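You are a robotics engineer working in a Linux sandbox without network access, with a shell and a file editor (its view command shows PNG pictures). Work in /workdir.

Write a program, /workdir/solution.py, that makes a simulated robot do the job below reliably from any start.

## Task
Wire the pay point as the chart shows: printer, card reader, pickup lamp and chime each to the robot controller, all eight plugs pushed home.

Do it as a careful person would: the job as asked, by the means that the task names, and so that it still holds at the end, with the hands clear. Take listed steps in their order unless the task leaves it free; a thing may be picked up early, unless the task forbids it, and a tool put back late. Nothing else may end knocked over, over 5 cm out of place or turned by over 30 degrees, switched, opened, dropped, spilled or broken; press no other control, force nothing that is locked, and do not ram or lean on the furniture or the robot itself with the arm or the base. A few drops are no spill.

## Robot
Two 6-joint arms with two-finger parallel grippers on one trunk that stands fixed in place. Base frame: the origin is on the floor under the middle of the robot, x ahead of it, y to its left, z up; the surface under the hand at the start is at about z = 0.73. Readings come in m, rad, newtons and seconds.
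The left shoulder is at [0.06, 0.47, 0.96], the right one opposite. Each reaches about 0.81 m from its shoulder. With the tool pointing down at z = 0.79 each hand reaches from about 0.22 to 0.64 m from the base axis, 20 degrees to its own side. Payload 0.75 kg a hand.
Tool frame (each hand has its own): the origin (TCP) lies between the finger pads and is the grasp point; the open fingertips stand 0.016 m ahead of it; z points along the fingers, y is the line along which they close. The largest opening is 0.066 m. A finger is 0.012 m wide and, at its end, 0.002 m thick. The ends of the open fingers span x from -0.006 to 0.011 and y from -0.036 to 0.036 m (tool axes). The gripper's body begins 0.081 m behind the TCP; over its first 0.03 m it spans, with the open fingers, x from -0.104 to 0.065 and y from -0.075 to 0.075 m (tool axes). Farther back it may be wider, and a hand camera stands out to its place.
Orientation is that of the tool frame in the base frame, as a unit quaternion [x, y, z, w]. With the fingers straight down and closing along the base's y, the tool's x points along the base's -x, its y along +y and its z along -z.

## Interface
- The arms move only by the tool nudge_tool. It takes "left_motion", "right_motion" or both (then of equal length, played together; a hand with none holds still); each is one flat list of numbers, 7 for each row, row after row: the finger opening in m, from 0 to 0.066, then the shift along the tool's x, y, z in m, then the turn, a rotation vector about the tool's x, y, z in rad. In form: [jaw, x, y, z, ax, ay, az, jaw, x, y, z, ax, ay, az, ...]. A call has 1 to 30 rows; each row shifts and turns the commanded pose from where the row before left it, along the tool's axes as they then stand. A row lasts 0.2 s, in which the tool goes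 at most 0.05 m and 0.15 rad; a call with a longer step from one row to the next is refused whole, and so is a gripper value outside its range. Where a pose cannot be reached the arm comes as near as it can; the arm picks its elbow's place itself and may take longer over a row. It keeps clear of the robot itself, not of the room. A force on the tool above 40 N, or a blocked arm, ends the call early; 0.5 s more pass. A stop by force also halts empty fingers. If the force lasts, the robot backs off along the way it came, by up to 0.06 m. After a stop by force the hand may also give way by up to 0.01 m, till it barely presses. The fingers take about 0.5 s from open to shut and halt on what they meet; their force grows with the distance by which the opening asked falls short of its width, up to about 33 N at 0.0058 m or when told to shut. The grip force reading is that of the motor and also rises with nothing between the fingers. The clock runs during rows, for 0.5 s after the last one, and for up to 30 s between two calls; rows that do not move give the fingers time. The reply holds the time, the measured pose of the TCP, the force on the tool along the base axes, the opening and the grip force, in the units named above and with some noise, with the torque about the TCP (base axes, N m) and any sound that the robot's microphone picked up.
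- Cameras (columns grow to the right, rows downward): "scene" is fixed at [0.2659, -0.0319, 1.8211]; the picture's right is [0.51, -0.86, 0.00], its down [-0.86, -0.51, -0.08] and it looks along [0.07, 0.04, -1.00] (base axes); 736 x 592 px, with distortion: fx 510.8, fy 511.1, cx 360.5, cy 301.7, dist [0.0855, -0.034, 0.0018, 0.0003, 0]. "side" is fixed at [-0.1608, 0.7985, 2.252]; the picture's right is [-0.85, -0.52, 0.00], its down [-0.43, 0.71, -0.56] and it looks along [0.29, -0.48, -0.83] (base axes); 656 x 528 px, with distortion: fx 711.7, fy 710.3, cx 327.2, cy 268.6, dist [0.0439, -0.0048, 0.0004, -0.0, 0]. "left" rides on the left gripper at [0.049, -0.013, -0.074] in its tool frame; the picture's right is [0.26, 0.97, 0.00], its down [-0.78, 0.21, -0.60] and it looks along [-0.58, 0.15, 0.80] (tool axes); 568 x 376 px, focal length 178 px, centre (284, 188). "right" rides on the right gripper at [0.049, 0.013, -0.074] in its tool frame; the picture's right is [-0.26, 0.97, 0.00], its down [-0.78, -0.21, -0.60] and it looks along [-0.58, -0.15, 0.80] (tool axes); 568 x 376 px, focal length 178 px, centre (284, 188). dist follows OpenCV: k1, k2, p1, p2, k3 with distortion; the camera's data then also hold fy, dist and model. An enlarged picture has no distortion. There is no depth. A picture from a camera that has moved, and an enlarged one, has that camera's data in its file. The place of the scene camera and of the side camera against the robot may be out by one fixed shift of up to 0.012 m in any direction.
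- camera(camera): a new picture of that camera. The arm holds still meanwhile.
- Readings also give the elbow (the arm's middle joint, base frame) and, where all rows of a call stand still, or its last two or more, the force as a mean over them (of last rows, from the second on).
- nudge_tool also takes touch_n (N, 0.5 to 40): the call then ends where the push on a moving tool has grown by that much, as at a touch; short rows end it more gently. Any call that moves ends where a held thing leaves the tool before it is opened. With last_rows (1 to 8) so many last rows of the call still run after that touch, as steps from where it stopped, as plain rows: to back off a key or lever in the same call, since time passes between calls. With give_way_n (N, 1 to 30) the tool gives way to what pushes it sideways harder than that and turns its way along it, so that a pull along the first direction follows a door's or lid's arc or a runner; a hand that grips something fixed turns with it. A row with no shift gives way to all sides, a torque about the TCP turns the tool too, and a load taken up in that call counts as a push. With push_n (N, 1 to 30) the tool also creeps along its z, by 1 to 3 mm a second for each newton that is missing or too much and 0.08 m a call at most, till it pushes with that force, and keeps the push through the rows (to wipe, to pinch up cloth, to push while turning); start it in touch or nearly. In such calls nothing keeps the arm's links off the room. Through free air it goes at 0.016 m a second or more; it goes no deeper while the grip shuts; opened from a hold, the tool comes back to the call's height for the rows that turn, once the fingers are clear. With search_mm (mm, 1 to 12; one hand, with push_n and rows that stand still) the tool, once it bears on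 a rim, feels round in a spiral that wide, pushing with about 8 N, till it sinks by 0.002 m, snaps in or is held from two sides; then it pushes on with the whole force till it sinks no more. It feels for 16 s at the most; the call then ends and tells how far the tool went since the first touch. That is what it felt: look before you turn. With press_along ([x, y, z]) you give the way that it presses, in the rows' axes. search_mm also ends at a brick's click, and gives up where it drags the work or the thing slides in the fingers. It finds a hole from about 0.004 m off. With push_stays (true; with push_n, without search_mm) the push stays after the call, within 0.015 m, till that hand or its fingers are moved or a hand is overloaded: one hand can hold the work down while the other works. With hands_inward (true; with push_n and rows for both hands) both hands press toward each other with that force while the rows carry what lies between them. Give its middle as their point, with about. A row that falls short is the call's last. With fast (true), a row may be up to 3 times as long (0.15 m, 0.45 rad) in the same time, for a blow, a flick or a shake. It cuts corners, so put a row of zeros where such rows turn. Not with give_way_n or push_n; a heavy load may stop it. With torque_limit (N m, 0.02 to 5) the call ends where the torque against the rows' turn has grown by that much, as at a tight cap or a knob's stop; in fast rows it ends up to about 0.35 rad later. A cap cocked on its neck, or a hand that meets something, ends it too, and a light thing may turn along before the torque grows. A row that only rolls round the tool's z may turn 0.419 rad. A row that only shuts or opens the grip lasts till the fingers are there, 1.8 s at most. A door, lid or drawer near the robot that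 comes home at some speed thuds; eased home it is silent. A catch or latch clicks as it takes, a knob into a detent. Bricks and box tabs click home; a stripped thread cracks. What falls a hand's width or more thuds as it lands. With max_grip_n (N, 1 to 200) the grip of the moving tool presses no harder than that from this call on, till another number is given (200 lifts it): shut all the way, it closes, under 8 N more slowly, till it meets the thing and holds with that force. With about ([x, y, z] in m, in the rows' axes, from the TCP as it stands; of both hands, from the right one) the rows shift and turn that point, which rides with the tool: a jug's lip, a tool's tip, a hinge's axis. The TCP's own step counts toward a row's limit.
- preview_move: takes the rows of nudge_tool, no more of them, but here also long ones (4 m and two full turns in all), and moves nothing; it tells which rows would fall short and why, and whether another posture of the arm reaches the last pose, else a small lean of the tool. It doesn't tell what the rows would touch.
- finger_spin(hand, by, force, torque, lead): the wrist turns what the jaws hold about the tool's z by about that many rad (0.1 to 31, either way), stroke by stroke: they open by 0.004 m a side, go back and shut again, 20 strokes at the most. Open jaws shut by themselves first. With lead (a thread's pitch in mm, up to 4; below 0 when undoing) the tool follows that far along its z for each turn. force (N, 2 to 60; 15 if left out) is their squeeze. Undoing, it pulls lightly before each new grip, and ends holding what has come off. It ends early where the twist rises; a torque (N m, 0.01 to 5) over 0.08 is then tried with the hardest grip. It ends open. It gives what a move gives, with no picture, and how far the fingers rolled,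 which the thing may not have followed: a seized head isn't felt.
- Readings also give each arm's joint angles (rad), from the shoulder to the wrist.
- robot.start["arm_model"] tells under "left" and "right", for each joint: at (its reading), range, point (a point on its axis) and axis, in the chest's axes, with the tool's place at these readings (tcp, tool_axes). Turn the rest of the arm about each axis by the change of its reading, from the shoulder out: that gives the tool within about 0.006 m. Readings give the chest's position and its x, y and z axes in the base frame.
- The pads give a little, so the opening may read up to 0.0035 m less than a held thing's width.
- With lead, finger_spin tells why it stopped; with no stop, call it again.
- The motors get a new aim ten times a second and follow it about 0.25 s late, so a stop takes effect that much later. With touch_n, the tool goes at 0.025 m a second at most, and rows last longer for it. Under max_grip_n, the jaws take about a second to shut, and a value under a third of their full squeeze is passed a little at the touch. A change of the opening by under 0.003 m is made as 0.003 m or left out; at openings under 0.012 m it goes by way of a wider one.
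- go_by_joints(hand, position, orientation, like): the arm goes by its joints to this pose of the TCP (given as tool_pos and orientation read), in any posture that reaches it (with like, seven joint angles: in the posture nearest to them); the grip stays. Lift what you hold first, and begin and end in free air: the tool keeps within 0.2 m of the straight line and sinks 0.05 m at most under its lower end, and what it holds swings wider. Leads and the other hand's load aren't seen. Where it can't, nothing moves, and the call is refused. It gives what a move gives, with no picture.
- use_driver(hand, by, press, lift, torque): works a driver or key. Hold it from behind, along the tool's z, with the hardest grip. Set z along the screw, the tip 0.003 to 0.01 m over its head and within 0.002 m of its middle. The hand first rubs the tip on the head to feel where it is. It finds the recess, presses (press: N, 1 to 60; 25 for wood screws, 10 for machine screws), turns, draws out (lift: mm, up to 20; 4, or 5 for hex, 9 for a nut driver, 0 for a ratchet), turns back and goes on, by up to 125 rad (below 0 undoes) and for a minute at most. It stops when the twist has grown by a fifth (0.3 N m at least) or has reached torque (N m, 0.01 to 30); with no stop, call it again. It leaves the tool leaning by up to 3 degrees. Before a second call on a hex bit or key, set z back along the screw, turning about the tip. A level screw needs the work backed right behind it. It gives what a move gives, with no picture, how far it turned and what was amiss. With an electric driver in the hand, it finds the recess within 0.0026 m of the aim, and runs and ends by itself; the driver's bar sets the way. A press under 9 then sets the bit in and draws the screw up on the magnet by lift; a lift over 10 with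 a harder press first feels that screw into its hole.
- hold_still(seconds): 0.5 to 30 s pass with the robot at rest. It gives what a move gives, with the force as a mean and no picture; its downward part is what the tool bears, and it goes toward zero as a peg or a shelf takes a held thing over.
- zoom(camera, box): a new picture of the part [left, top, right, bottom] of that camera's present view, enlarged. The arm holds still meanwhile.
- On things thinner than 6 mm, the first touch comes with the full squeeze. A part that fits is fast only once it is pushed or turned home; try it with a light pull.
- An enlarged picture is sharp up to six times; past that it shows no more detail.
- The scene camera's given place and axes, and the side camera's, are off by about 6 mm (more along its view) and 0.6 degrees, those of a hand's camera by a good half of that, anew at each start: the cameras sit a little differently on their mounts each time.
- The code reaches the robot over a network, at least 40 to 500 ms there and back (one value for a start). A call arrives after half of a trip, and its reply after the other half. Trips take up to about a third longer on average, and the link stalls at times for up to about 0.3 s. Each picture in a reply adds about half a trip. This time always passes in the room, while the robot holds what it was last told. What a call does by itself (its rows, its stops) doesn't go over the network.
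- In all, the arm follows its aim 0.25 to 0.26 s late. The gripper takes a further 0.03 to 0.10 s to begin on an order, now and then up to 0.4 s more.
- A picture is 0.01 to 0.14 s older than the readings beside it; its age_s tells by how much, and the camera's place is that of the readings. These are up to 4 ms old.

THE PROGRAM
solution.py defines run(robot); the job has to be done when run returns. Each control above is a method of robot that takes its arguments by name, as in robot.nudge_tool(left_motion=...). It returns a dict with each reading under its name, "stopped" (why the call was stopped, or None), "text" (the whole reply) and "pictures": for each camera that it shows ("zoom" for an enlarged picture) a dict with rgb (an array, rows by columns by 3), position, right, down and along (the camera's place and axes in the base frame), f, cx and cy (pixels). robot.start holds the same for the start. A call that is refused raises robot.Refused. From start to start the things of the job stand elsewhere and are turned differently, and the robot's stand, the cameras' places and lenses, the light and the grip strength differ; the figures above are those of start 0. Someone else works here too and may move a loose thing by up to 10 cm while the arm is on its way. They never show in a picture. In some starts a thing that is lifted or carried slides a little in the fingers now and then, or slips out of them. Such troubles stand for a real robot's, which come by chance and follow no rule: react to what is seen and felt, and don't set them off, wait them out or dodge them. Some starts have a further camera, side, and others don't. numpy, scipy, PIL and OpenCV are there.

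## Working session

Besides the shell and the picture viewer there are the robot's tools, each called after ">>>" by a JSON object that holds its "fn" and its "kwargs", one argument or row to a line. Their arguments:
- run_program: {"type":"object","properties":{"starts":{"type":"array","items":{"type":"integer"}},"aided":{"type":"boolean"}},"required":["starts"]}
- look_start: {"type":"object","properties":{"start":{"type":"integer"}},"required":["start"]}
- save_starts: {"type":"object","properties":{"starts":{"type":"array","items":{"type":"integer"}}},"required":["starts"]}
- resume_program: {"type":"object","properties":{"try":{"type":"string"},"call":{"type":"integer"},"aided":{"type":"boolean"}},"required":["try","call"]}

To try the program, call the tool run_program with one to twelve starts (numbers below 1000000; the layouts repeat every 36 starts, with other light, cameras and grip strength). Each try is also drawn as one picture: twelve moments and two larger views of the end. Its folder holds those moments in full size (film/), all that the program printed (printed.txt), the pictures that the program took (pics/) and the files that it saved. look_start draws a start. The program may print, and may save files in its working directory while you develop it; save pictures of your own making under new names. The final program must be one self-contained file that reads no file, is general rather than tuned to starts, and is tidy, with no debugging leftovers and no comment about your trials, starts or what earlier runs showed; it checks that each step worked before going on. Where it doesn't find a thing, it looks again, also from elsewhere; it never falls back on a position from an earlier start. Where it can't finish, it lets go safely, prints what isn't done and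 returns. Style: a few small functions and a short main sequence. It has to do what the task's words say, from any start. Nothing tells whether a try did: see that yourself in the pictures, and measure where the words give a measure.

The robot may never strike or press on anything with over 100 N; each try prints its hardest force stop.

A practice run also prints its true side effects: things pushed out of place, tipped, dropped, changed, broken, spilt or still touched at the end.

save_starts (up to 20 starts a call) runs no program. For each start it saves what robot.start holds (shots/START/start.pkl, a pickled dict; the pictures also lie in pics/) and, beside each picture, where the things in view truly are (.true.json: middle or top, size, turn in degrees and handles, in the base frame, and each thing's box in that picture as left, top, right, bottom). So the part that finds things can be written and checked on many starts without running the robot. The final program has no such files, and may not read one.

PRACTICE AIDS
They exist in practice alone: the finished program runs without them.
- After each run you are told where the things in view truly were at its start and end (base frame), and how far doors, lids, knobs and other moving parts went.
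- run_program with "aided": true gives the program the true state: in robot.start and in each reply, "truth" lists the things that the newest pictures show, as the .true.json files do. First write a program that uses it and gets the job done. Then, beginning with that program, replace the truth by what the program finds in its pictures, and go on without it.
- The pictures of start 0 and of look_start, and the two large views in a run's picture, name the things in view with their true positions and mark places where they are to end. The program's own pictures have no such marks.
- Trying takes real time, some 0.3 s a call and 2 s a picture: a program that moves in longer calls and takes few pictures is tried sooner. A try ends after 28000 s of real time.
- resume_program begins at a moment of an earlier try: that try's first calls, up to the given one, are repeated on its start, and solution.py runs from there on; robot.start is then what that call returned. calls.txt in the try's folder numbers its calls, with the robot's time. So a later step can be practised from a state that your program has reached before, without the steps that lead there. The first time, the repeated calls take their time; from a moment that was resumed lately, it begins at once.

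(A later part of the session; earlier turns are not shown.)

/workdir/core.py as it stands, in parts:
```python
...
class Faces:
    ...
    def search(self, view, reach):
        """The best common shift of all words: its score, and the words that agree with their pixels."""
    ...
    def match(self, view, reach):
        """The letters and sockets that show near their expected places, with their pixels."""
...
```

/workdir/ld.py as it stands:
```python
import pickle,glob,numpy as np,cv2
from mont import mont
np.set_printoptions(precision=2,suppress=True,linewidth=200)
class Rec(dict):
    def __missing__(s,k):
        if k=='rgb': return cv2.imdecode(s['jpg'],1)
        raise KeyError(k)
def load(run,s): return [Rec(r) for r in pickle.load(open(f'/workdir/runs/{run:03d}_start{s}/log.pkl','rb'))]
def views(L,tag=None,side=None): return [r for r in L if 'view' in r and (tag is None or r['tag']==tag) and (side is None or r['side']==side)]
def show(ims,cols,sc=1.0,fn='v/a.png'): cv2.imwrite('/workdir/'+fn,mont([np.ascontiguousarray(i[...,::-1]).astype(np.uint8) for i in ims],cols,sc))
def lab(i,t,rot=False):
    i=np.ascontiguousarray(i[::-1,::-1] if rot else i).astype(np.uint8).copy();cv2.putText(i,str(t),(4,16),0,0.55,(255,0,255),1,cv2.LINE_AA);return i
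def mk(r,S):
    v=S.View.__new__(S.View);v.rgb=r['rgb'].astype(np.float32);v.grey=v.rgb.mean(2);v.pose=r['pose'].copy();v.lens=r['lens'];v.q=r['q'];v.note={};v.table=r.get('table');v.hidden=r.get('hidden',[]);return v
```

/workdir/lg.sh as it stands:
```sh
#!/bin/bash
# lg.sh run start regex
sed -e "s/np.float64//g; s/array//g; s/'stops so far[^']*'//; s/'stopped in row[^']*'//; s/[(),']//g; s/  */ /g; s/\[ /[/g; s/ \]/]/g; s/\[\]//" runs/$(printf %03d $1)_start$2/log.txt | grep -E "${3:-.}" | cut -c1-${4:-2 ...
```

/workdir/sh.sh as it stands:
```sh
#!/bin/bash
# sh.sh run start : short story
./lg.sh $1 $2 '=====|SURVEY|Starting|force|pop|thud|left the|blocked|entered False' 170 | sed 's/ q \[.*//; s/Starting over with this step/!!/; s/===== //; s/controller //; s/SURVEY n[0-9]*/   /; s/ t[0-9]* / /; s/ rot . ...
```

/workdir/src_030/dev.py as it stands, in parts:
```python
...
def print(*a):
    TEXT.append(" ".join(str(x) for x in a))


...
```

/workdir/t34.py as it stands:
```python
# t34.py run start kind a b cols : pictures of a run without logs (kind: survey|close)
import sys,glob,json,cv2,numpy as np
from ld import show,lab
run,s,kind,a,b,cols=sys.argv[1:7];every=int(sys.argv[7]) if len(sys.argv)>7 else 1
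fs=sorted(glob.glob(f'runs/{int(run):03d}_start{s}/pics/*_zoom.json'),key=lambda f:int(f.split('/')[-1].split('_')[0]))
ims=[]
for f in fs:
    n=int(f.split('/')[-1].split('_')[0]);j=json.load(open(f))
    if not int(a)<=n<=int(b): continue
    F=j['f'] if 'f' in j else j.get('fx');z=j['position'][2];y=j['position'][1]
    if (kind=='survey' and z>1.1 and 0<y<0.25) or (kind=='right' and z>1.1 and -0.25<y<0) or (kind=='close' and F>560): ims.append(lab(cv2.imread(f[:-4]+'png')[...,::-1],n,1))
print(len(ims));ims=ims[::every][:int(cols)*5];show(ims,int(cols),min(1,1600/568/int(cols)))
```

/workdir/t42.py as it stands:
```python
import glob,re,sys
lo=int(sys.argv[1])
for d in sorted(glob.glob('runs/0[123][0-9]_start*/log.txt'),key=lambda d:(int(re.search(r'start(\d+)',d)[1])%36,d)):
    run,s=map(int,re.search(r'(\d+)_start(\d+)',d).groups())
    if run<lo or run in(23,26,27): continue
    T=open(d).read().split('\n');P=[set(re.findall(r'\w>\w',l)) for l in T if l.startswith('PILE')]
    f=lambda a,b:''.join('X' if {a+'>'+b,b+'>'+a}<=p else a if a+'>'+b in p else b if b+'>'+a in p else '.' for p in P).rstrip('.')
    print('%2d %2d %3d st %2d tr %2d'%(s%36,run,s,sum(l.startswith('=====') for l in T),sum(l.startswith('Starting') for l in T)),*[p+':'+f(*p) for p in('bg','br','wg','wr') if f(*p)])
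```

```bash
cd /workdir; python t42.py 31; ./sh.sh 31 893; echo; ./sh.sh 31 821 | head -24;  for s in 821 857 893 838 874 799 788 780; do grep -h -E "HEARD|Starting|entered False" runs/031_start$s/log.txt | grep -v click | cut -c1-140 | sed "s/^/$s /"; done
```

```text
 7 31 799 st 16 tr  0 bg:gggggbggXg
10 31 838 st 15 tr  0 bg:ggggggggg
10 31 874 st 17 tr  0 bg:ggggggg.Xgg
24 31 780 st 11 tr  0 bg:bb
29 31 821 st 16 tr  0 bg:bbbbbbbbbbb
29 31 857 st 15 tr  0 bg:bbbbb
29 31 893 st 16 tr  1 bg:bbbbXbbbbbb
32 31 788 st 12 tr  0 bg:gggggg
    b:-80 87 -25-149 -61 -24C g:-14 -198 21-72 -44 22 w:-30 415 -11-59 254 -9 r:-103 -242 -12-138 -404 -12
tug n27 R -76 -215 180 [-0.08 0.06 0.]
    b:-81 87 -25-151 -60 -32C g:-102 -132 49-71 -44 23 w:-59 254 -10-30 415 -10 r:-138 -404 -12-103 -242 -12
relay n52 L blue -81 87 -25 -165 233 0 tilt 10
    b:-164 237 16-151 -60 -33C g:-102 -133 49-71 -44 23 w:-30 415 -11-59 255 -9 r:-103 -243 -12-138 -404 -12
relay n86 L white -59 255 -9 -200 116 0 tilt 10
    b:-163 237 16-151 -60 -33C g:-102 -133 49-71 -44 23 w:-195 105 -23-89 374 19 r:-103 -242 -12-138 -403 -11
plug_in n116 L blue -163 237 16 printer NET tilt 22
    b:-168 -38 -69C g:-102 -133 49-72 -45 13 w:-89 370 5-162 113 -42 r:-103 -242 -12-138 -404 -12
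plug_in n170 R green -72 -45 13 SOUND tilt 22
    b:-121 -35 -83C g:-97 -139 34 w:-89 370 4-137 121 -34C r:-138 -404 -12-103 -242 -11
tug n226 L -192 153 160 [-0.08 -0.06 0.]
    b:-121 -35 -83 g:-96 -138 34 w:-102 366 27-216 60 -36 r:-103 -242 -12-138 -404 -12
relay n253 R red -103 -242 -12 -200 -26 0 tilt 10
    b:-121 -35 -82 g:-97 -138 34 w:-101 364 27-216 61 -35 r:-197 -16 27-167 -359 -47
plug_in n282 R green -97 -138 34 chime IN tilt 22
    b:-107 -78 -85C w:-216 61 -36-101 364 26 r:-197 -16 26-167 -359 -47
plug_in n336 L white -101 364 26 reader DATA tilt 32
    b:-107 -78 -85C w:-216 56 -43 r:-197 -16 26-167 -359 -48
plug_in n390 R red -167 -359 -48 lamp POWER tilt 22
    b:-107 -78 -84C w:-216 57 -43 r:-197 -10 42
tug n436 R -111 -23 100 [-0.04 0.06 0.]
    b:-141 -16 -81 w:-216 57 -42 r:-197 -10 42
plug_in n465 L blue -141 -16 -81 NET tilt 32
    w:-217 56 -43 r:-197 -10 42
plug_in n526 R red -197 -10 42 LAMP tilt 22
    w:-216 56 -43
relay n574 R white -216 56 -43 -130 26 0 tilt 10
    w:-127 27 -15
plug_in n606 R white -127 27 -15 PAY tilt 38
 entered False n637 tip [-0.45 4.17 -1.33]
 entered False n653 tip [-0.88 6.15 -1.71]
 entered False n669 tip [-1. 6.3 -3.6]
!!: the white plug does not find PAY.
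    w:-83 25 -1
plug_in n689 R white -83 25 -1 PAY tilt 38
 entered False n721 tip [-1.22 5.59 -2.8]
 entered False n737 tip [-1.45 5.6 -3.01]

    b:-80 87 -25-149 -62 -24C g:-72 -44 22-14 -198 21 w:-59 254 -9-30 415 -10 r:-103 -242 -12-138 -403 -11
relay n28 L blue -80 87 -25 -165 233 0 tilt 10
    b:-164 241 21-149 -62 -29 g:-14 -198 21-72 -44 21 w:-30 415 -10-59 255 -7 r:-103 -242 -13-138 -404 -12
relay n60 R red -103 -242 -13 -95 -146 0 tilt 10
    b:-149 -61 -27C-164 241 21 g:-72 -44 22-14 -198 21 w:-61 254 -11-30 415 -10 r:-95 -145 0-138 -404 -30
relay n92 L blue -164 241 21 -200 203 0 tilt 10
    b:-149 -62 -29-198 205 11 g:-72 -44 21-13 -198 22 w:-59 254 -10-30 415 -11 r:-138 -405 -29-95 -145 1
relay n124 L white -59 254 -10 -200 116 0 tilt 10
    b:-149 -62 -29-198 205 11 g:-72 -44 20-13 -198 21 w:-194 100 -25-92 370 24 r:-138 -404 -29-95 -145 0
relay n155 R red -138 -404 -29 -200 -221 0 tilt 10
    b:-198 205 11-149 -61 -29C g:-13 -198 21-72 -44 21 w:-91 368 23-194 100 -27 r:-196 -224 0-99 -150 -11
plug_in n185 L blue -198 205 11 printer NET tilt 22
    b:-171 -50 -74C g:-72 -44 17-14 -199 22 w:-91 361 2-140 137 -31 r:-196 -224 0-99 -151 -12
tug n239 R -76 -218 -170 [-0.08 0. 0.]
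    b:-177 -49 -89C g:-70 -43 19-92 -202 24 w:-91 362 1-137 142 -28 r:-103 -150 -19-195 -224 1C
relay n264 L white -137 142 -28 -130 56 0 tilt 10
    b:-178 -33 -85C g:-92 -202 22-72 -44 7 w:-127 47 -13-101 357 41 r:-195 -224 1-105 -151 -24
plug_in n298 R green -72 -44 7 SOUND tilt 22
    b:-122 -43 -76 g:-90 -208 4 w:-99 355 40-112 37 -28C r:-105 -150 -27-195 -224 1
plug_in n357 L white -99 355 40 reader DATA tilt 32
    b:-121 -43 -75 g:-90 -209 3 w:-111 38 -21C r:-195 -224 1-105 -151 -27
plug_in n403 L blue -121 -43 -75 NET tilt 32
    g:-99 -204 -29 w:-42 75 -13C r:-194 -228 -5-106 -150 -35
plug_in n465 R red -106 -150 -35 LAMP tilt 22
821    HEARD 221 nudge_tool ['heard: snap']
821    HEARD 336 nudge_tool ['heard: snap']
821    HEARD 384 nudge_tool ['heard: snap']
821    HEARD 444 nudge_tool ['heard: snap']
821    HEARD 502 nudge_tool ['heard: snap']
821    HEARD 558 nudge_tool ['heard: snap']
821    HEARD 640 nudge_tool ['heard: snap']
821    HEARD 700 nudge_tool ['heard: snap']
857   entered False n182 tip [ 0.03 -3.39 -1.48] rot [-0.  6. -6.] F [-3.9  2.7  1.8] w 14.0 slip [  0.    3.2 103.6]
857    HEARD 203 nudge_tool ['heard: snap']
857    HEARD 288 nudge_tool ['heard: snap']
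857    HEARD 378 nudge_tool ['heard: snap']
857    HEARD 432 nudge_tool ['heard: snap']
857    HEARD 478 nudge_tool ['heard: snap']
857    HEARD 561 nudge_tool ['heard: snap']
857    HEARD 616 nudge_tool ['heard: snap']
857    HEARD 675 nudge_tool ['heard: snap']
893    HEARD 152 nudge_tool ['heard: snap']
893    HEARD 205 nudge_tool ['heard: snap']
893    HEARD 318 nudge_tool ['heard: snap']
893    HEARD 370 nudge_tool ['heard: snap']
893    HEARD 418 nudge_tool ['heard: snap']
893    HEARD 507 nudge_tool ['heard: snap']
893    HEARD 554 nudge_tool ['heard: snap']
893   entered False n637 tip [-0.45  4.17 -1.33] rot [-11.  38.  36.] F [-12.7  -3.2  -1.1] w 15.8 slip [ -0.9   2.2 -30.1]
893   entered False n653 tip [-0.88  6.15 -1.71] rot [-0. 42. 41.] F [-15.3  -3.5   1.1] w 15.8 slip [ -1.2   2.2 -27.9]
893   entered False n669 tip [-1.   6.3 -3.6] rot [ 3. 22. 42.] F [-12.4  -1.4  -1.4] w 15.8 slip [ -1.4   2.3 -27.6]
893 Starting over with this step: the white plug does not find controller PAY.
893   entered False n721 tip [-1.22  5.59 -2.8 ] rot [-16.  29.  42.] F [-13.9  -4.5  -0.3] w 15.8 slip [-1.1  2.  -8.5]
893   entered False n737 tip [-1.45  5.6  -3.01] rot [ 4. 40. 46.] F [-10.3  -1.4  -3.6] w 15.8 slip [-1.3  2.  -7.8]
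893    HEARD 757 nudge_tool ['heard: snap']
838    HEARD 207 nudge_tool ['heard: snap']
838    HEARD 261 nudge_tool ['heard: snap']
838    HEARD 319 nudge_tool ['heard: snap']
838    HEARD 407 nudge_tool ['heard: snap']
838    HEARD 456 nudge_tool ['heard: snap']
838    HEARD 513 nudge_tool ['heard: snap']
838    HEARD 571 nudge_tool ['heard: snap']
838    HEARD 655 nudge_tool ['heard: snap']
874    HEARD 234 nudge_tool ['heard: snap']
874    HEARD 322 nudge_tool ['heard: snap']
874    HEARD 378 nudge_tool ['heard: snap']
874   entered False n452 tip [-0.12 -2.77 -2.69] rot [  8. -14. -46.] F [-7.2 -1.9 -1. ] w 14.0 slip [ -1.3   1.9 -38.3]
874    HEARD 476 nudge_tool ['heard: snap']
874    HEARD 532 nudge_tool ['heard: snap']
874    HEARD 588 nudge_tool ['heard: snap']
874    HEARD 647 nudge_tool ['heard: snap']
874    HEARD 737 nudge_tool ['heard: snap']
799    HEARD 212 nudge_tool ['heard: snap']
799    HEARD 296 nudge_tool ['heard: snap']
799    HEARD 354 nudge_tool ['heard: snap']
799   entered False n460 tip [ 0.11  1.25 -4.86] rot [-28.  56.   7.] F [-14.4  -3.5   0.6] w 10.5 slip [-0.2  2.4 -3.6]
799    HEARD 483 nudge_tool ['heard: snap']
799    HEARD 535 nudge_tool ['heard: snap']
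799    HEARD 591 nudge_tool ['heard: snap']
799    HEARD 638 nudge_tool ['heard: snap']
799    HEARD 684 nudge_tool ['heard: snap']
788    HEARD 155 nudge_tool ['heard: snap']
788    HEARD 210 nudge_tool ['heard: snap']
788    HEARD 272 nudge_tool ['heard: snap']
788   entered False n320 tip [-0.32 -2.86 -1.26] rot [  4.   7. -11.] F [-4.4  2.8  1.2] w 13.8 slip [-0.2  1.3  4.1]
788    HEARD 342 nudge_tool ['heard: snap']
788    HEARD 427 nudge_tool ['heard: snap']
788    HEARD 481 nudge_tool ['heard: snap']
788    HEARD 529 nudge_tool ['heard: snap']
788    HEARD 579 nudge_tool ['heard: snap']
780    HEARD 95 nudge_tool ['heard: snap']
780    HEARD 181 nudge_tool ['heard: snap']
780    HEARD 235 nudge_tool ['heard: snap']
780    HEARD 280 nudge_tool ['heard: snap']
780    HEARD 330 nudge_tool ['heard: snap']
780    HEARD 417 nudge_tool ['heard: snap']
780    HEARD 474 nudge_tool ['heard: snap']
780    HEARD 527 nudge_tool ['heard: snap']
```

```bash
cd /workdir && python t34.py 31 893 right 150 820 4 1 | tail -3
```

```text
12
```

```bash
cd /workdir && ./lg.sh 31 893 . 210 | sed -n '/plug_in n606/,$p' | head -90; cat src/d_arm.py
```

```text
===== plug_in n606 t1270 right white -127 27 -15 controller PAY tilt 38 q [0.94 1.02 0.98 -0.74 0.83 1.32]
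 locate right 610 True [0.46 -0.63 -0.23] [-0.05 0.07 0.14] 0.4s
 fit 611 white 1.00 [0.8 -2.2 1.1 5.6 7.5 -52.2]
 locate right 613 True [-0.1 -0.06 -0.04] [0.01 -0.02 -0.01] 0.1s
 fit 614 white 0.95 [-0.1 0. -0.1 4.8 1.1 0.3]
 pinched n620 miss [1.32 3.28 1.12] w 16.0 grip 33.7
 fit 624 white 0.82 [-0.4 -0.3 2.1 -0.8 -30.1 -3.1]
 fit 624 white 0.83 [-0.4 -0.4 2.1 -6.6 -31.1 -8.8]
 fit 624 white 0.82 [-0.5 -0.5 2.1 -11.5 -30.1 -12.9]
 locate right 624 True [-0.08 0.19 -0.03] [-0.01 -0.03 -0.04] 0.1s
 looked n624 tip [-150.97 10.04 37.03] rot [-6. -36. -326.] F [1.3 4.1 -1.2] w 16.0 slip [-0.4 2.1 -30.1]
 locate right 626 True [0.22 -0.53 -0.] [0.03 0.03 0.01] 0.2s
 fit 627 white 0.92 [-0.2 0. 0.1 -0. -5.6 -0.3]
 locate right 627 True [-0.11 -0.02 -0.06] [0. -0.01 -0.02] 0.1s
 looked n627 tip [-59.11 2.88 38.65] rot [2. 2. -1.] F [2.9 4.4 -0.8] w 16.0 slip [-0.6 2.1 -35.7]
 fit 631 white 0.99 [-0.1 0. 0.1 -0. -0.7 -0.2]
 locate right 631 True [0.34 -0.28 -0.13] [-0.02 -0.01 -0.03] 0.2s
 looked n631 tip [-16.6 3.46 2.86] rot [-0. -8. 2.] F [-2. -3.5 1.3] w 16.0 slip [-0.7 2.3 -36.4]
 lined n634 tip [-1.88 -0.17 -1.24] rot [-2. 7. -4.] F [-2.7 -3. 0.3] w 16.0 slip [-0.7 2.3 -36.4]
 fit 637 white 0.98 [-0.2 0. -0.1 -0.1 6.4 0.2]
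 locate right 637 True [0.51 -0.65 0.02] [-0.01 0.01 -0.02] 0.1s
 looked n637 tip [-0.45 4.17 -1.33] rot [-11. 38. 36.] F [-12.7 -3.2 -1.1] w 15.8 slip [-0.9 2.2 -30.1]
 entered False n637 tip [-0.45 4.17 -1.33] rot [-11. 38. 36.] F [-12.7 -3.2 -1.1] w 15.8 slip [-0.9 2.2 -30.1]
 locate right 642 True [-0.69 0.96 0.29] [0.01 -0.02 0.05] 0.1s
 fit 643 white 0.94 [-0.2 0. 0. -0. -2. 0.1]
 locate right 643 True [-0.11 -0.01 -0.04] [-0. -0.03 -0.02] 0.1s
 looked n643 tip [-55.18 1.02 40.95] rot [-2. -0. 9.] F [2.4 3.5 -0.7] w 15.8 slip [-1.1 2.2 -32.]
 fit 647 white 0.98 [-0. 0. 0.1 -0.1 0.9 0.2]
 locate right 647 True [0.23 -0.43 -0.32] [0.03 0.01 -0.03] 0.2s
 looked n647 tip [-15.11 3.32 1.95] rot [4. -3. 4.] F [-3.3 -3.7 0.] w 15.8 slip [-1.1 2.3 -31.1]
 lined n650 tip [-1.55 -0.27 -0.59] rot [-1. -0. -1.] F [-3.5 -3.5 -0.3] w 15.8 slip [-1.1 2.3 -31.1]
 fit 653 white 0.98 [-0.1 0. -0.1 -0.1 3.3 0.1]
 locate right 653 True [0.43 -0.52 0.13] [-0.03 0.01 -0.01] 0.2s
 looked n653 tip [-0.88 6.15 -1.71] rot [-0. 42. 41.] F [-15.3 -3.5 1.1] w 15.8 slip [-1.2 2.2 -27.9]
 entered False n653 tip [-0.88 6.15 -1.71] rot [-0. 42. 41.] F [-15.3 -3.5 1.1] w 15.8 slip [-1.2 2.2 -27.9]
 locate right 658 True [-0.44 0.94 0.04] [0.01 -0.01 0.05] 0.1s
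 fit 659 white 0.87 [-0.1 0. 0. -0.1 -0.5 0.2]
 locate right 659 True [-0.05 0.11 0.01] [0.01 -0.03 -0.01] 0.2s
 looked n659 tip [-54.98 0.39 39.79] rot [-1. -2. 5.] F [2.6 3.1 -2.1] w 15.8 slip [-1.3 2.2 -28.4]
 fit 663 white 0.99 [-0. 0. -0. -0. 5.7 0.2]
 locate right 663 True [0.32 -0.57 -0.27] [0.01 0.01 -0.03] 0.1s
 looked n663 tip [-15.8 2.52 2.65] rot [2. -3. 7.] F [-2.6 -3. 1.5] w 15.8 slip [-1.4 2.2 -22.7]
 lined n666 tip [-1.98 -0.42 -0.81] rot [-5. 3. -1.] F [-3.3 -3.7 0.4] w 15.8 slip [-1.4 2.2 -22.7]
 fit 669 white 1.00 [-0. 0. 0.1 -0.1 -4.9 0.2]
 locate right 669 True [0.07 -0.45 -0.08] [0.01 0.01 -0.05] 0.2s
 looked n669 tip [-1. 6.3 -3.6] rot [3. 22. 42.] F [-12.4 -1.4 -1.4] w 15.8 slip [-1.4 2.3 -27.6]
 entered False n669 tip [-1. 6.3 -3.6] rot [3. 22. 42.] F [-12.4 -1.4 -1.4] w 15.8 slip [-1.4 2.3 -27.6]
Starting over with this step: the white plug does not find controller PAY.
 unbent n678 F [-0.14 -0.64 0.37]
 locate right 683 True [-0.61 1.29 1.21] [-0.03 0.04 0.04] 0.3s
 locate right 685 True [-0.16 0.42 -0.56] [-0.02 -0.07 -0.05] 0.2s
 locate left 687 True [0.08 0.02 0.62] [-0.01 0.07 0.01] 0.2s
 locate left 689 True [-0.01 -0.15 -0.46] [0.03 -0.06 0.02] 0.2s
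SURVEY n689 b: g: w:-83 25 -1 r:
PILE r>g w>b rest 0.00
===== plug_in n689 t1434 right white -83 25 -1 controller PAY tilt 38 q [0.94 1.02 0.98 -0.74 0.83 1.32]
 locate right 694 True [0.26 -0.71 -0.16] [0.02 0.03 0.13] 0.3s
 fit 695 white 1.00 [0.1 -0.7 0.7 12.4 -8.8 -23.1]
 locate right 697 True [-0.18 -0.09 -0.08] [0.01 -0.01 -0.] 0.2s
 fit 698 white 1.00 [-0.3 0.1 0.1 0.4 -0.7 1.5]
 pinched n702 miss [1.8 -0.9 2.24] w 16.0 grip 33.2
 fit 707 white 0.87 [-0.6 -0.1 1.8 1.1 -4.3 -3.5]
 locate right 707 True [-0.17 0.22 0.] [-0.02 -0.02 -0.01] 0.1s
 looked n707 tip [-111.2 -1.1 36.17] rot [2. -9. -55.] F [1.2 3.1 -2.2] w 16.0 slip [-0.6 1.8 -4.3]
 locate right 710 True [0.39 -0.12 0.25] [0.02 0.04 0.02] 0.2s
 fit 711 white 0.90 [-0.3 -0. 0.1 0. -6. -0.1]
 locate right 711 True [-0.05 0.03 0.01] [-0. -0.02 -0.02] 0.1s
 looked n711 tip [-55.29 0.98 40.05] rot [3. 1. 4.] F [-1.8 -2.8 0.5] w 16.0 slip [-0.8 1.9 -10.3]
 fit 715 white 0.99 [-0. 0. -0. 0. 5.8 -0.1]
 locate right 715 True [0.37 -0.43 -0.49] [0. -0. -0.03] 0.3s
 looked n715 tip [-15.79 2.68 1.52] rot [4. 3. 0.] F [-3.3 -4. 1.] w 16.0 slip [-0.9 1.9 -4.4]
 lined n718 tip [-1.88 -1.06 -0.99] rot [-6. 2. -2.] F [-2.3 -3.6 1.1] w 16.0 slip [-0.9 1.9 -4.4]
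 fit 721 white 0.95 [-0.2 -0. 0.1 -0.1 -4.1 0.3]
 locate right 721 True [0.11 -0.4 0.03] [-0. -0. -0.03] 0.1s
 looked n721 tip [-1.22 5.59 -2.8] rot [-16. 29. 42.] F [-13.9 -4.5 -0.3] w 15.8 slip [-1.1 2. -8.5]
 entered False n721 tip [-1.22 5.59 -2.8] rot [-16. 29. 42.] F [-13.9 -4.5 -0.3] w 15.8 slip [-1.1 2. -8.5]
 locate right 726 True [-0.27 0.41 0.21] [0. 0.01 0.03] 0.2s
 fit 727 white 0.85 [-0.1 -0. 0.1 -0. -4. 0.3]
 locate right 727 True [-0.05 0.06 0.03] [-0.01 -0.04 -0.01] 0.1s
 looked n727 tip [-55.28 1.23 41.45] rot [-6. -6. 7.] F [3. 2.9 -0.8] w 15.8 slip [-1.2 2.1 -12.5]
 fit 731 white 0.98 [0. 0. -0. -0.1 5.2 0.3]
 locate right 731 True [0.22 -0.31 -0.37] [0.02 0.01 -0.02] 0.1s
 looked n731 tip [-15.54 2.61 2.34] rot [3. -3. 7.] F [-2.5 -3.3 0.9] w 15.8 slip [-1.2 2. -7.2]
 lined n734 tip [-1.47 1.9 -0.02] rot [5. -4. 3.] F [-0.7 0.4 0.4] w 15.8 slip [-1.2 2. -7.2]
 fit 737 white 0.95 [-0.1 0. -0. -0.1 -0.6 0.2]
 locate right 737 True [0.02 -0.23 0.16] [-0.01 0. -0.04] 0.1s
 looked n737 tip [-1.45 5.6 -3.01] rot [4. 40. 46.] F [-10.3 -1.4 -3.6] w 15.8 slip [-1.3 2. -7.8]
 entered False n737 tip [-1.45 5.6 -3.01] rot [4. 40. 46.] F [-10.3 -1.4 -3.6] w 15.8 slip [-1.3 2. -7.8]
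 locate right 742 True [-0.05 0.52 0.2] [0.01 0.02 0.07] 0.2s
 fit 743 white 0.92 [-0.1 -0. 0.1 -0.1 -2.3 0.4]


# ---------------------------------------------------------------- the arms

# Where the cameras first look for the row, in the base frame; its true place is found from the lettering.
ROW_GUESS = np.array([0.55, -0.04, 0.73])
# What an arm learns about itself, with the spread it starts from.
JOINT, ROW, MOUNT, SLACK = slice(0, 6), slice(6, 12), slice(12, 18), slice(18, 24)
SPREAD = np.r_[[0.05] * 6, 0.04, 0.08, 0.01, 0.002, 0.002, 0.03, [0.005] * 3, [0.006] * 3, [0.0008] * 3, [0.003] * 3]
# How far a joint's command can turn back before friction lets the joint follow (rad).
PLAY = np.array([0.02, 0.03, 0.025, 0.02, 0.02, 0.02])
STIFFNESS = np.array([90, 230, 220, 50, 115, 40])
OPEN = 0.066


def hand_pose(place, heading, tilt):
    """The tool with its fingers leaning by tilt from straight down toward heading."""
    return frame(place, Z * heading) @ frame(turn=Y * (np.pi - tilt))


def finger(side, jaw, length=14):
    """The wedge at a finger's end, in the tool's frame."""
    corners = np.array([corner for d in (0, length) for corner in (
        [7.5 + 0.18 * d, 0.09 * d, 16 - d], [7.5 + 0.19 * d, 1.6 + 0.47 * d, 16 - d], [-2.55 - 0.34 * d, 0.09 * d, 16 - d])])
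    return (corners * MM + Y * jaw / 2) * [1, side, 1]


def fit_fingers(view, mount):
    """The shift of the camera on the hand that puts the open fingers where they show, or None."""
    def edges(shift):
        view.pose = frame(shift) @ mount
        points, normals = map(np.concatenate, zip(*(outline(view, finger(side, OPEN), np.eye(4), 80) for side in (-1, 1))))
        return points[points[:, 2] > 0.003], normals[points[:, 2] > 0.003]

    light = np.minimum(cv2.GaussianBlur(view.grey, (0, 0), 1), np.median(view.grey[:100]))
    soft, (points, normals) = cv2.GaussianBlur(light, (0, 0), 3), edges(np.zeros(3))
    shifts = np.mgrid[-16:17, -16:17, -16:17].reshape(3, -1).T[::2] * MM
    pixels = view.project(points - shifts[:, None])
    shift = shifts[(sample(soft, pixels + 4 * normals) - sample(soft, pixels - 4 * normals)).sum(1).argmax()]
    for reach in (10, 6, 3):
        points, normals = edges(shift)
        pixels, steps = view.project(points), np.arange(-reach, reach + 0.1, 0.5)
        along, strength = strongest(np.gradient(sample(light, pixels[:, None] + normals[:, None] * steps[:, None]), axis=1), steps)
        good, pixels = (strength > 4) & view.sees(points), pixels + normals * along[:, None]

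        def errors(trial):
            return ((view.project(points, frame(trial) @ mount) - pixels) * normals).sum(1)[good] * 6 / reach

        shift = estimate(errors, shift, np.eye(3) * 0.005 ** 2)[0]
    return shift if (abs(errors(shift)) < 2).sum() > 0.6 * len(points) else None


class Arm:
    """One arm with its camera. It moves in the row's frame and learns how its readings err."""
    USED = [0, 1, 3, 4, 5, 6]

    def __init__(self, robot, side, faces):
        self.robot, self.side, self.faces, self.sign = robot, side, faces, 1 if side == "left" else -1
        start, model = robot.start, robot.start["arm_model"][side]
        chest = frame(start["chest position"], Rotation.from_matrix(np.transpose(start["chest axes"])).as_rotvec())
        self.zero, self.limits = np.array(model["at"])[self.USED], np.array(model["range"])[self.USED]
        self.points = carry(chest, np.array(model["point"])[self.USED])
        self.axes = np.array(model["axis"])[self.USED] @ chest[:3, :3].T
        self.axes /= norm(self.axes, axis=1)[:, None]
        self.rest = chest @ frame(model["tcp"], Rotation.from_matrix(np.transpose(model["tool_axes"])).as_rotvec())
        self.belief, self.cov = np.zeros(len(SPREAD)), np.diag(SPREAD ** 2)
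        self.jaw, self.snapped, self.table = OPEN, False, None
        self.read(start)
        self.mount = inv(self.chain(self.q)[0]) @ View(start["pictures"][side]).pose
        self.located_at = self.q

    @property
    def middle(self):
        """Where the robot's middle is along the row."""
        return -ROW_GUESS[1] - self.belief[ROW][1]

    def chain(self, q):
        """The tool's pose in the base frame as the motors have it, and its Jacobian."""
        pose, axes, points = np.eye(4), np.empty((6, 3)), np.empty((6, 3))
        for i, (axis, point, angle) in enumerate(zip(self.axes, self.points, q - self.zero)):
            axes[i], points[i] = pose[:3, :3] @ axis, carry(pose, point)
            joint = frame(turn=axis * angle)
            joint[:3, 3] = point - joint[:3, :3] @ point
            pose = pose @ joint
        pose = pose @ self.rest
        return pose, np.r_[np.cross(axes, pose[:3, 3] - points).T, axes.T]

    def unchain(self, pose, q):
        """The joint angles near q that give this pose in the base frame, or None."""
        for _ in range(40):
            now, jacobian = self.chain(q)
            error = (step(now, pose).reshape(2, 3) @ now[:3, :3].T).ravel()
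            if abs(error).max() < 1e-5:
                return q
            change = np.linalg.solve(jacobian.T @ jacobian + 1e-6 * np.eye(6), jacobian.T @ error)
            q = q + change * min(1, 0.3 / abs(change).max())
        return None

    def tool(self, q=None, belief=None):
        """Where the tool truly is."""
        q, belief = self.q if q is None else q, self.belief if belief is None else belief
        return inv(frame(ROW_GUESS) @ offset(belief[ROW])) @ self.chain(q + belief[JOINT])[0] @ offset(belief[SLACK])

    def eye(self, q=None, belief=None):
        belief = self.belief if belief is None else belief
        return self.tool(q, belief) @ offset(belief[MOUNT]) @ self.mount

    def joints(self, pose):
        """The joint angles, with the wrist bent the usual way, that truly put the tool at pose, or None."""
        target = frame(ROW_GUESS) @ offset(self.belief[ROW]) @ pose @ inv(offset(self.belief[SLACK]))
        q = self.unchain(target, np.array([0.7, 0.4, 1.8, 0, 0.9, 0.7]))
        if q is None:
            return None
        if q[4] < 0:
            q = q + [0, 0, 0, np.pi, -2 * q[4], np.pi]
        q = (q - self.belief[JOINT] + np.pi) % (2 * np.pi) - np.pi
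        return q if ((q > self.limits[:, 0] + 0.02) & (q < self.limits[:, 1] - 0.02)).all() else None

    def read(self, reply):
        def reading(name):
            return np.array(reply[f"{self.side}_{name}"])

        q = reading("joint angles")[self.USED]
        pose, jacobian = self.chain(q)
        miss = step(pose, frame(reading("tool_pos"), Rotation.from_quat(reading("orientation")).as_rotvec()))
        weights = np.r_[[1 / 0.0001] * 3, [1 / 0.001] * 3]
        rows = np.r_[jacobian * weights[:, None], np.eye(6) / 0.0008]
        self.q = q + np.linalg.lstsq(rows, np.r_[(miss.reshape(2, 3) @ pose[:3, :3].T).ravel() * weights, [0] * 6], rcond=None)[0]
        self.width, self.wrench, self.reply = float(reading("width")), np.r_[reading("ft_force"), reading("torque")], reply

    def play(self, path, **options):
        """Shifts the command as the tool would move through these joint angles; False if it was stopped."""
        poses = [self.chain(q)[0] for q in [self.q, *path]]
        rows = [[self.jaw, *step(a, b)] for a, b in zip(poses, poses[1:])]
        for first in range(0, len(rows), 30):
            motion = {f"{self.side}_motion": np.ravel(rows[first:first + 30]).tolist()}
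            try:
                self.read(self.robot.nudge_tool(**motion, **options))
            except self.robot.Refused as refusal:
                raise Trouble(f"a move was refused: {refusal}")
            self.snapped |= "snap" in self.reply["text"]
            if self.reply["stopped"]:
                return False
        return True

    def glide(self, goal, stride=0.035, rest=1):
        """Takes the tool along a straight line toward these joint angles. Friction may leave it short."""
        start, end = self.chain(self.q)[0][:3, 3], self.chain(goal)[0][:3, 3]
        turn = abs(goal - self.q)
        path = []
        count = int(max(norm(end - start), (turn.sum() + turn[3:].max()) / 7.5, turn.sum() / 3.8 * (stride > 0.02)) / stride) + 1
        for share in np.arange(1, count + 1) / count:
            q = self.q + (goal - self.q) * share
            for _ in range(3):
                pose, jacobian = self.chain(q)
                arm, miss = jacobian[:3, :3], start + (end - start) * share - pose[:3, 3]
                q[:3] += np.linalg.solve(arm.T @ arm + 1e-3 * np.eye(3), arm.T @ miss)
            path.append(q)
        if not self.play(path + path[-1:] * rest):
            raise Trouble(f"the {self.side} hand was stopped: {self.reply['stopped']}")

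    def angles(self, pose):
        q = self.joints(pose)
        if q is None:
            raise Trouble(f"the {self.side} hand cannot reach {pose[:3, 3].round(2)}")
        return q

    def go(self, pose, stride=0.035):
        """Moves through free air to about pose, or nearer the middle of its range if that suits the arm ill."""
        ease = np.array([-0.12, self.middle + 0.22 * self.sign, pose[2, 3]]) - pose[:3, 3]
        for _ in range(10):
            goal = self.joints(pose)
            if goal is not None and goal[2] > 0.35 and goal[4] > 0.18:
                break
            pose = frame(0.01 * ease / norm(ease)) @ pose
        goal = self.angles(pose)
        for _ in range(3):
            self.glide(goal, stride)
            if norm((self.tool() - pose)[:3, 3]) < 0.008:
                break

    def senses(self, pose, way):
        """The sense in which each joint turns as the tool comes to pose along way."""
        return np.where(self.angles(pose) > self.angles(frame(-0.01 * way) @ pose), 1, -1)

    def near(self, pose, short, stride=0.02):
        """Moves to pose but for this share of each joint's play, so that no joint will have to turn back."""
        self.glide(self.angles(pose) - short * PLAY, stride)

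    def bend(self, goal, torques=0):
        """Bends the soft joints so that, once at goal, they give just these torques."""
        self.glide(goal + (torques + self.chain(self.q)[1].T @ self.wrench) / STIFFNESS, 0.004, 3)
        self.wrench[:3] = self.reply.get(f"{self.side}_mean force", self.wrench[:3])

    def press(self, pose, force, point):
        """Has the tool, once at pose, push with just this force through point."""
        axes = offset(self.belief[ROW])[:3, :3]
        wrench = np.r_[axes @ force, axes @ np.cross(point - self.tool()[:3, 3], force)]
        self.bend(self.angles(pose), self.chain(self.q + self.belief[JOINT])[1].T @ wrench)

    def unbend(self):
        """Takes the load out of the joints, so that the hand does not spring aside when it lets go."""
        for _ in range(3):
            if norm(self.wrench[:3]) > 1.2:
                self.bend(self.q)

    def grip(self, jaw):
        self.jaw = jaw
        self.play([self.q] * 3)

    def look(self, point, times):
        """A picture round a point, enlarged so many times."""
        whole = View(self.robot.start["pictures"][self.side])
        size = np.array(whole.grey.shape[::-1])
        half = size / times / 2
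        middle = np.clip(whole.project(point, self.eye()), half, size - half)
        box = np.r_[middle - half, middle + half].round().astype(int).tolist()
        view = View(self.robot.zoom(camera=self.side, box=box)["pictures"]["zoom"])
        q = self.unchain(view.pose @ inv(self.mount), self.q)
        view.q = self.q if q is None else q
        view.pose, view.table = self.eye(view.q), self.table
        view.hidden = [carry(self.tool(view.q), finger(side, self.width + 0.001, 75)) for side in (-self.sign, self.sign)]
        return view

    def find_fingers(self):
        """Learns how the camera sits on the hand from the outline of the open fingers."""
        self.grip(OPEN)
        view = self.look(carry(self.tool(), Z * 0.012), 2.3)
        self.mount = inv(self.chain(self.q)[0]) @ self.chain(view.q)[0] @ self.mount
        self.table = np.median(view.rgb[:len(view.rgb) // 3].reshape(-1, 3), 0)
        shift = fit_fingers(view, self.mount)
        if shift is not None:
            self.belief[MOUNT][:3] = shift
            self.cov[MOUNT, MOUNT] = np.diag(np.r_[[0.0002] * 3, [0.006] * 3] ** 2)
        return shift is not None

    def locate(self, view):
        """Corrects the belief by the lettering in a picture; False if too little of it shows."""
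        keep = np.ones(len(SPREAD))
        keep[SLACK] = np.exp(-norm(view.q - self.located_at) / 0.5)
        mean, cov = self.belief * keep, self.cov * np.outer(keep, keep) + np.diag(SPREAD ** 2 * (1.01 - keep ** 2) * (np.arange(24) >= 18))

        def fit(found, noise, guess):
            result = estimate(lambda b: (view.project(found[:, :3], self.eye(view.q, b)) - found[:, 3:]).ravel() / noise, mean, cov, guess)
            view.pose = self.eye(view.q, result[0])
            return result

        lost = self.cov[ROW, ROW][1, 1] > 0.04 ** 2
        afar = norm(view.q - self.located_at) > 0.3
        best, known = (0, []), self.eye(view.q, mean)
        middle = np.array([0, known[1, 3], 0.04])
        for scale, roll in [(s, r) for s in (0.85, 1, 1.18) for r in (-0.07, 0, 0.07)] if lost else [(1, 0)] * int(afar):
            view.pose = frame(middle, X * roll) @ frame((known[:3, 3] - middle) * scale - known[:3, 3]) @ known
            best = max(best, self.faces.search(view, (150, 60) if lost else (20, 20)), key=lambda result: result[0])
        view.pose, belief = known, mean
        if len(best[1]) >= 2:
            belief = fit(best[1], 6, mean)[0]
        for reach in (3, 1.2, 0.8):
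            found = self.faces.match(view, reach)
            if len(found) < (15 if lost else 3 if afar else 1):
                view.pose = self.eye(view.q)
                return False
            belief, spread = fit(found, 0.5, belief)
        self.belief, self.cov, self.located_at = belief, spread, view.q
        return True
```

View /workdir/v/a.png

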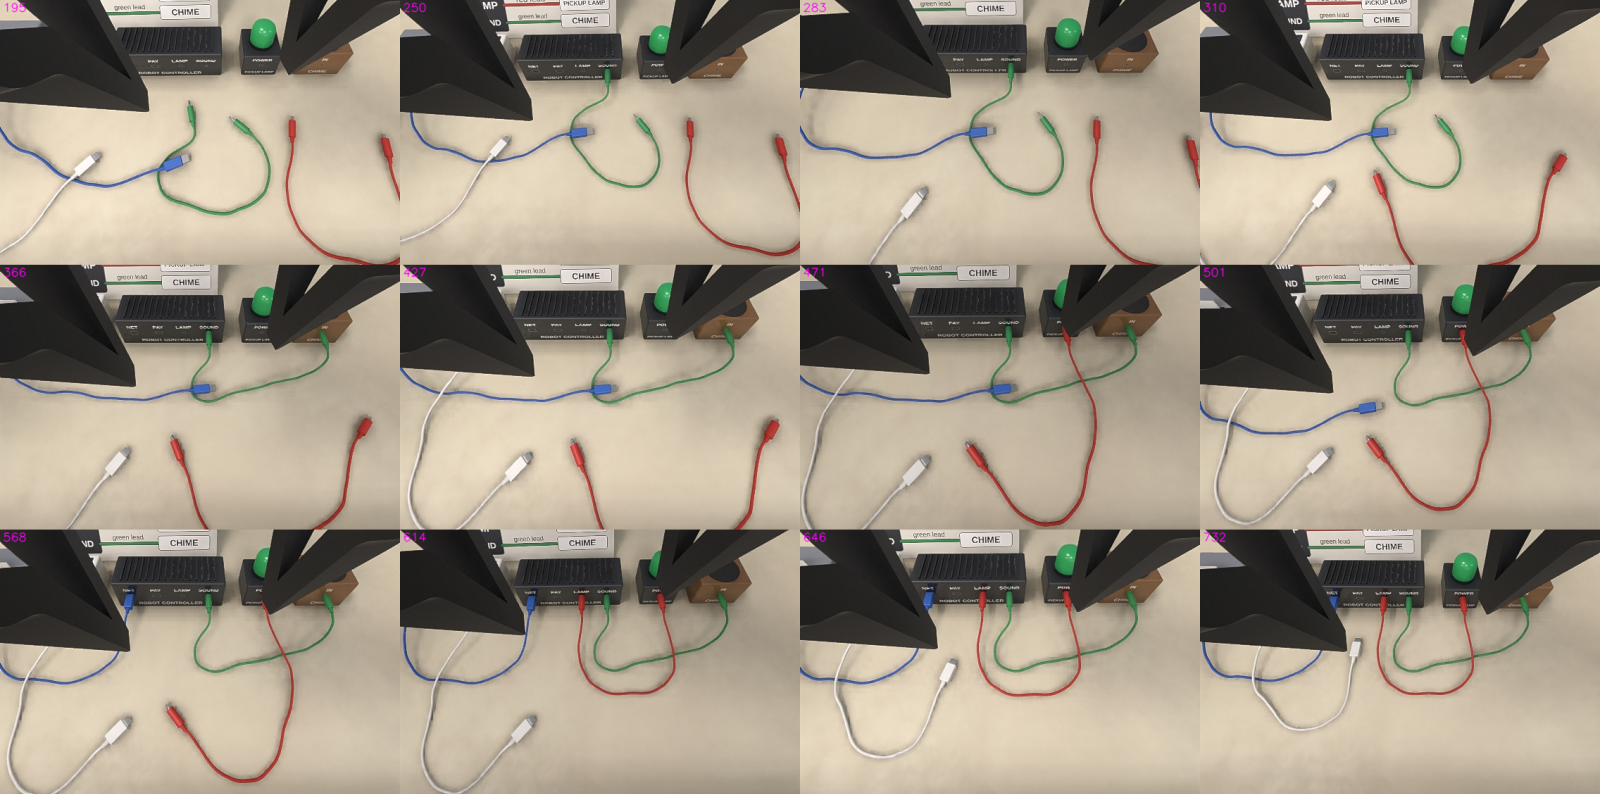

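```bash
cd /workdir && cat > t46.py <<'E'
import glob,re,numpy as np,collections
rows=[]
for f in sorted(glob.glob('runs/0[123][0-9]_start*/log.txt')):
    run=int(f[5:8])
    if run<15: continue
    cur=None
    for l in open(f):
        l=l.replace('np.float64','').replace('array','');l=re.sub(r"[(),']",'',l)
        m=re.match(r'===== plug_in n\d+ t\d+ (\w+) (\w+) .*? (\w+ \w+) tilt',l)
        if m: cur=dict(f=f[5:-8],arm=m[1],c=m[2],s=m[3],t=[]);rows.append(cur)
        m=re.search(r'lined n\d+ tip \[([^\]]*)\]',l)
        if m and cur: last=np.array(m[1].split(),float)
        m=re.search(r'entered (\w+) n',l)
        if m and cur: cur['t'].append((m[1]=='True',last))
rows=[r for r in rows if r['t']]
print(len(rows),collections.Counter(''.join('+' if a else '-' for a,_ in r['t']) for r in rows))
by=collections.defaultdict(list)
for r in rows: by[r['s'],r['arm']].append(r)
for k,v in sorted(by.items()):
    T=np.array([r['t'][0][1] for r in v]);print(k,len(v),'miss',sum(not r['t'][0][0] for r in v),'mean',T.mean(0).round(2),'sd',T.std(0).round(2))
for r in rows:
    if not r['t'][0][0]: print(r['f'],r['arm'],r['s'],[(a,t[1:].tolist()) for a,t in r['t']])
E
python t46.py
```

```text
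619 Counter({'+': 591, '-+': 21, '--+': 3, '-': 2, '---': 2})
('chime IN', 'right') 76 miss 0 mean [-1.91 -0.15 -0.12] sd [0.81 0.54 0.35]
('controller LAMP', 'left') 11 miss 1 mean [-1.9  -0.27  0.05] sd [0.84 0.56 0.53]
('controller LAMP', 'right') 66 miss 0 mean [-1.8   0.15  0.  ] sd [0.88 0.49 0.45]
('controller NET', 'left') 74 miss 6 mean [-1.87 -0.03 -0.09] sd [0.99 0.52 0.41]
('controller NET', 'right') 4 miss 0 mean [-1.76  0.42  0.18] sd [0.38 0.3  0.34]
('controller PAY', 'left') 12 miss 1 mean [-1.55 -0.77  0.29] sd [0.57 0.41 0.36]
('controller PAY', 'right') 71 miss 12 mean [-1.86  0.33  0.  ] sd [0.97 0.59 0.53]
('controller SOUND', 'right') 77 miss 3 mean [-1.97  0.21 -0.05] sd [0.95 0.63 0.52]
('lamp POWER', 'right') 75 miss 0 mean [-2.1   0.04 -0.08] sd [0.79 0.38 0.4 ]
('printer NET', 'left') 76 miss 0 mean [-1.95  0.1  -0.11] sd [0.9  0.54 0.38]
('reader DATA', 'left') 77 miss 5 mean [-1.78 -0.24 -0.  ] sd [0.87 0.58 0.44]
015_start79 left controller NET [(False, [-0.24, 0.6]), (False, [-0.64, -0.07]), (True, [0.26, 0.72])]
016_start135 left reader DATA [(False, [-0.2, -0.4]), (True, [-1.2, 0.3])]
017_start147 right controller PAY [(False, [0.37, -0.28]), (True, [0.99, -0.56])]
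017_start155 left reader DATA [(False, [0.53, 0.11]), (True, [-0.04, 0.41])]
018_start156 left reader DATA [(False, [-0.09, 0.23]), (True, [-1.08, 0.54])]
018_start156 right controller PAY [(False, [0.05, 0.08]), (True, [-1.05, -0.51])]
018_start163 right controller PAY [(False, [-0.2, -0.25]), (True, [0.37, 0.21])]
019_start170 left controller PAY [(False, [-1.3, 0.1]), (True, [-0.06, 0.98])]
019_start179 right controller SOUND [(False, [-0.3, -0.33]), (True, [1.64, 0.64])]
020_start195 left controller LAMP [(False, [-0.63, 0.43])]
020_start196 right controller PAY [(False, [0.5, -0.24]), (True, [0.21, -0.09])]
020_start213 left controller NET [(False, [-0.9, 0.31]), (True, [-0.33, -0.04])]
020_start213 right controller SOUND [(False, [0.93, -1.93]), (True, [0.19, -0.41])]
021_start183 left reader DATA [(False, [-0.37, 0.16]), (True, [0.11, -0.11])]
021_start208 left reader DATA [(False, [1.68, -1.18]), (True, [-0.88, 1.04])]
021_start208 right controller PAY [(False, [1.18, 0.28]), (True, [-0.24, -0.22])]
021_start210 right controller PAY [(False, [0.65, -0.05])]
021_start210 right controller PAY [(False, [0.3, -0.84]), (False, [0.2, -0.81]), (True, [1.74, -1.78])]
028_start385 right controller PAY [(False, [0.21, -0.36]), (False, [0.44, -0.17]), (False, [-0.33, -1.24])]
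028_start470 right controller PAY [(False, [1.0, 0.6]), (True, [0.39, 0.02])]
030_start752 right controller PAY [(False, [-0.57, 0.53]), (True, [-0.28, -0.08])]
030_start785 left controller NET [(False, [-0.33, -0.39]), (True, [0.02, -0.39])]
031_start788 left controller NET [(False, [-0.65, 0.7]), (True, [0.62, -0.63])]
031_start799 right controller SOUND [(False, [1.82, 1.55]), (True, [-0.46, -0.5])]
031_start857 left controller NET [(False, [-0.26, -0.38]), (True, [-0.86, 0.36])]
031_start874 left controller NET [(False, [0.03, 0.0]), (True, [-0.67, 0.08])]
031_start893 right controller PAY [(False, [-0.17, -1.24]), (False, [-0.27, -0.59]), (False, [-0.42, -0.81])]
031_start893 right controller PAY [(False, [-1.06, -0.99]), (False, [1.9, -0.02]), (True, [2.6, 0.67])]
```

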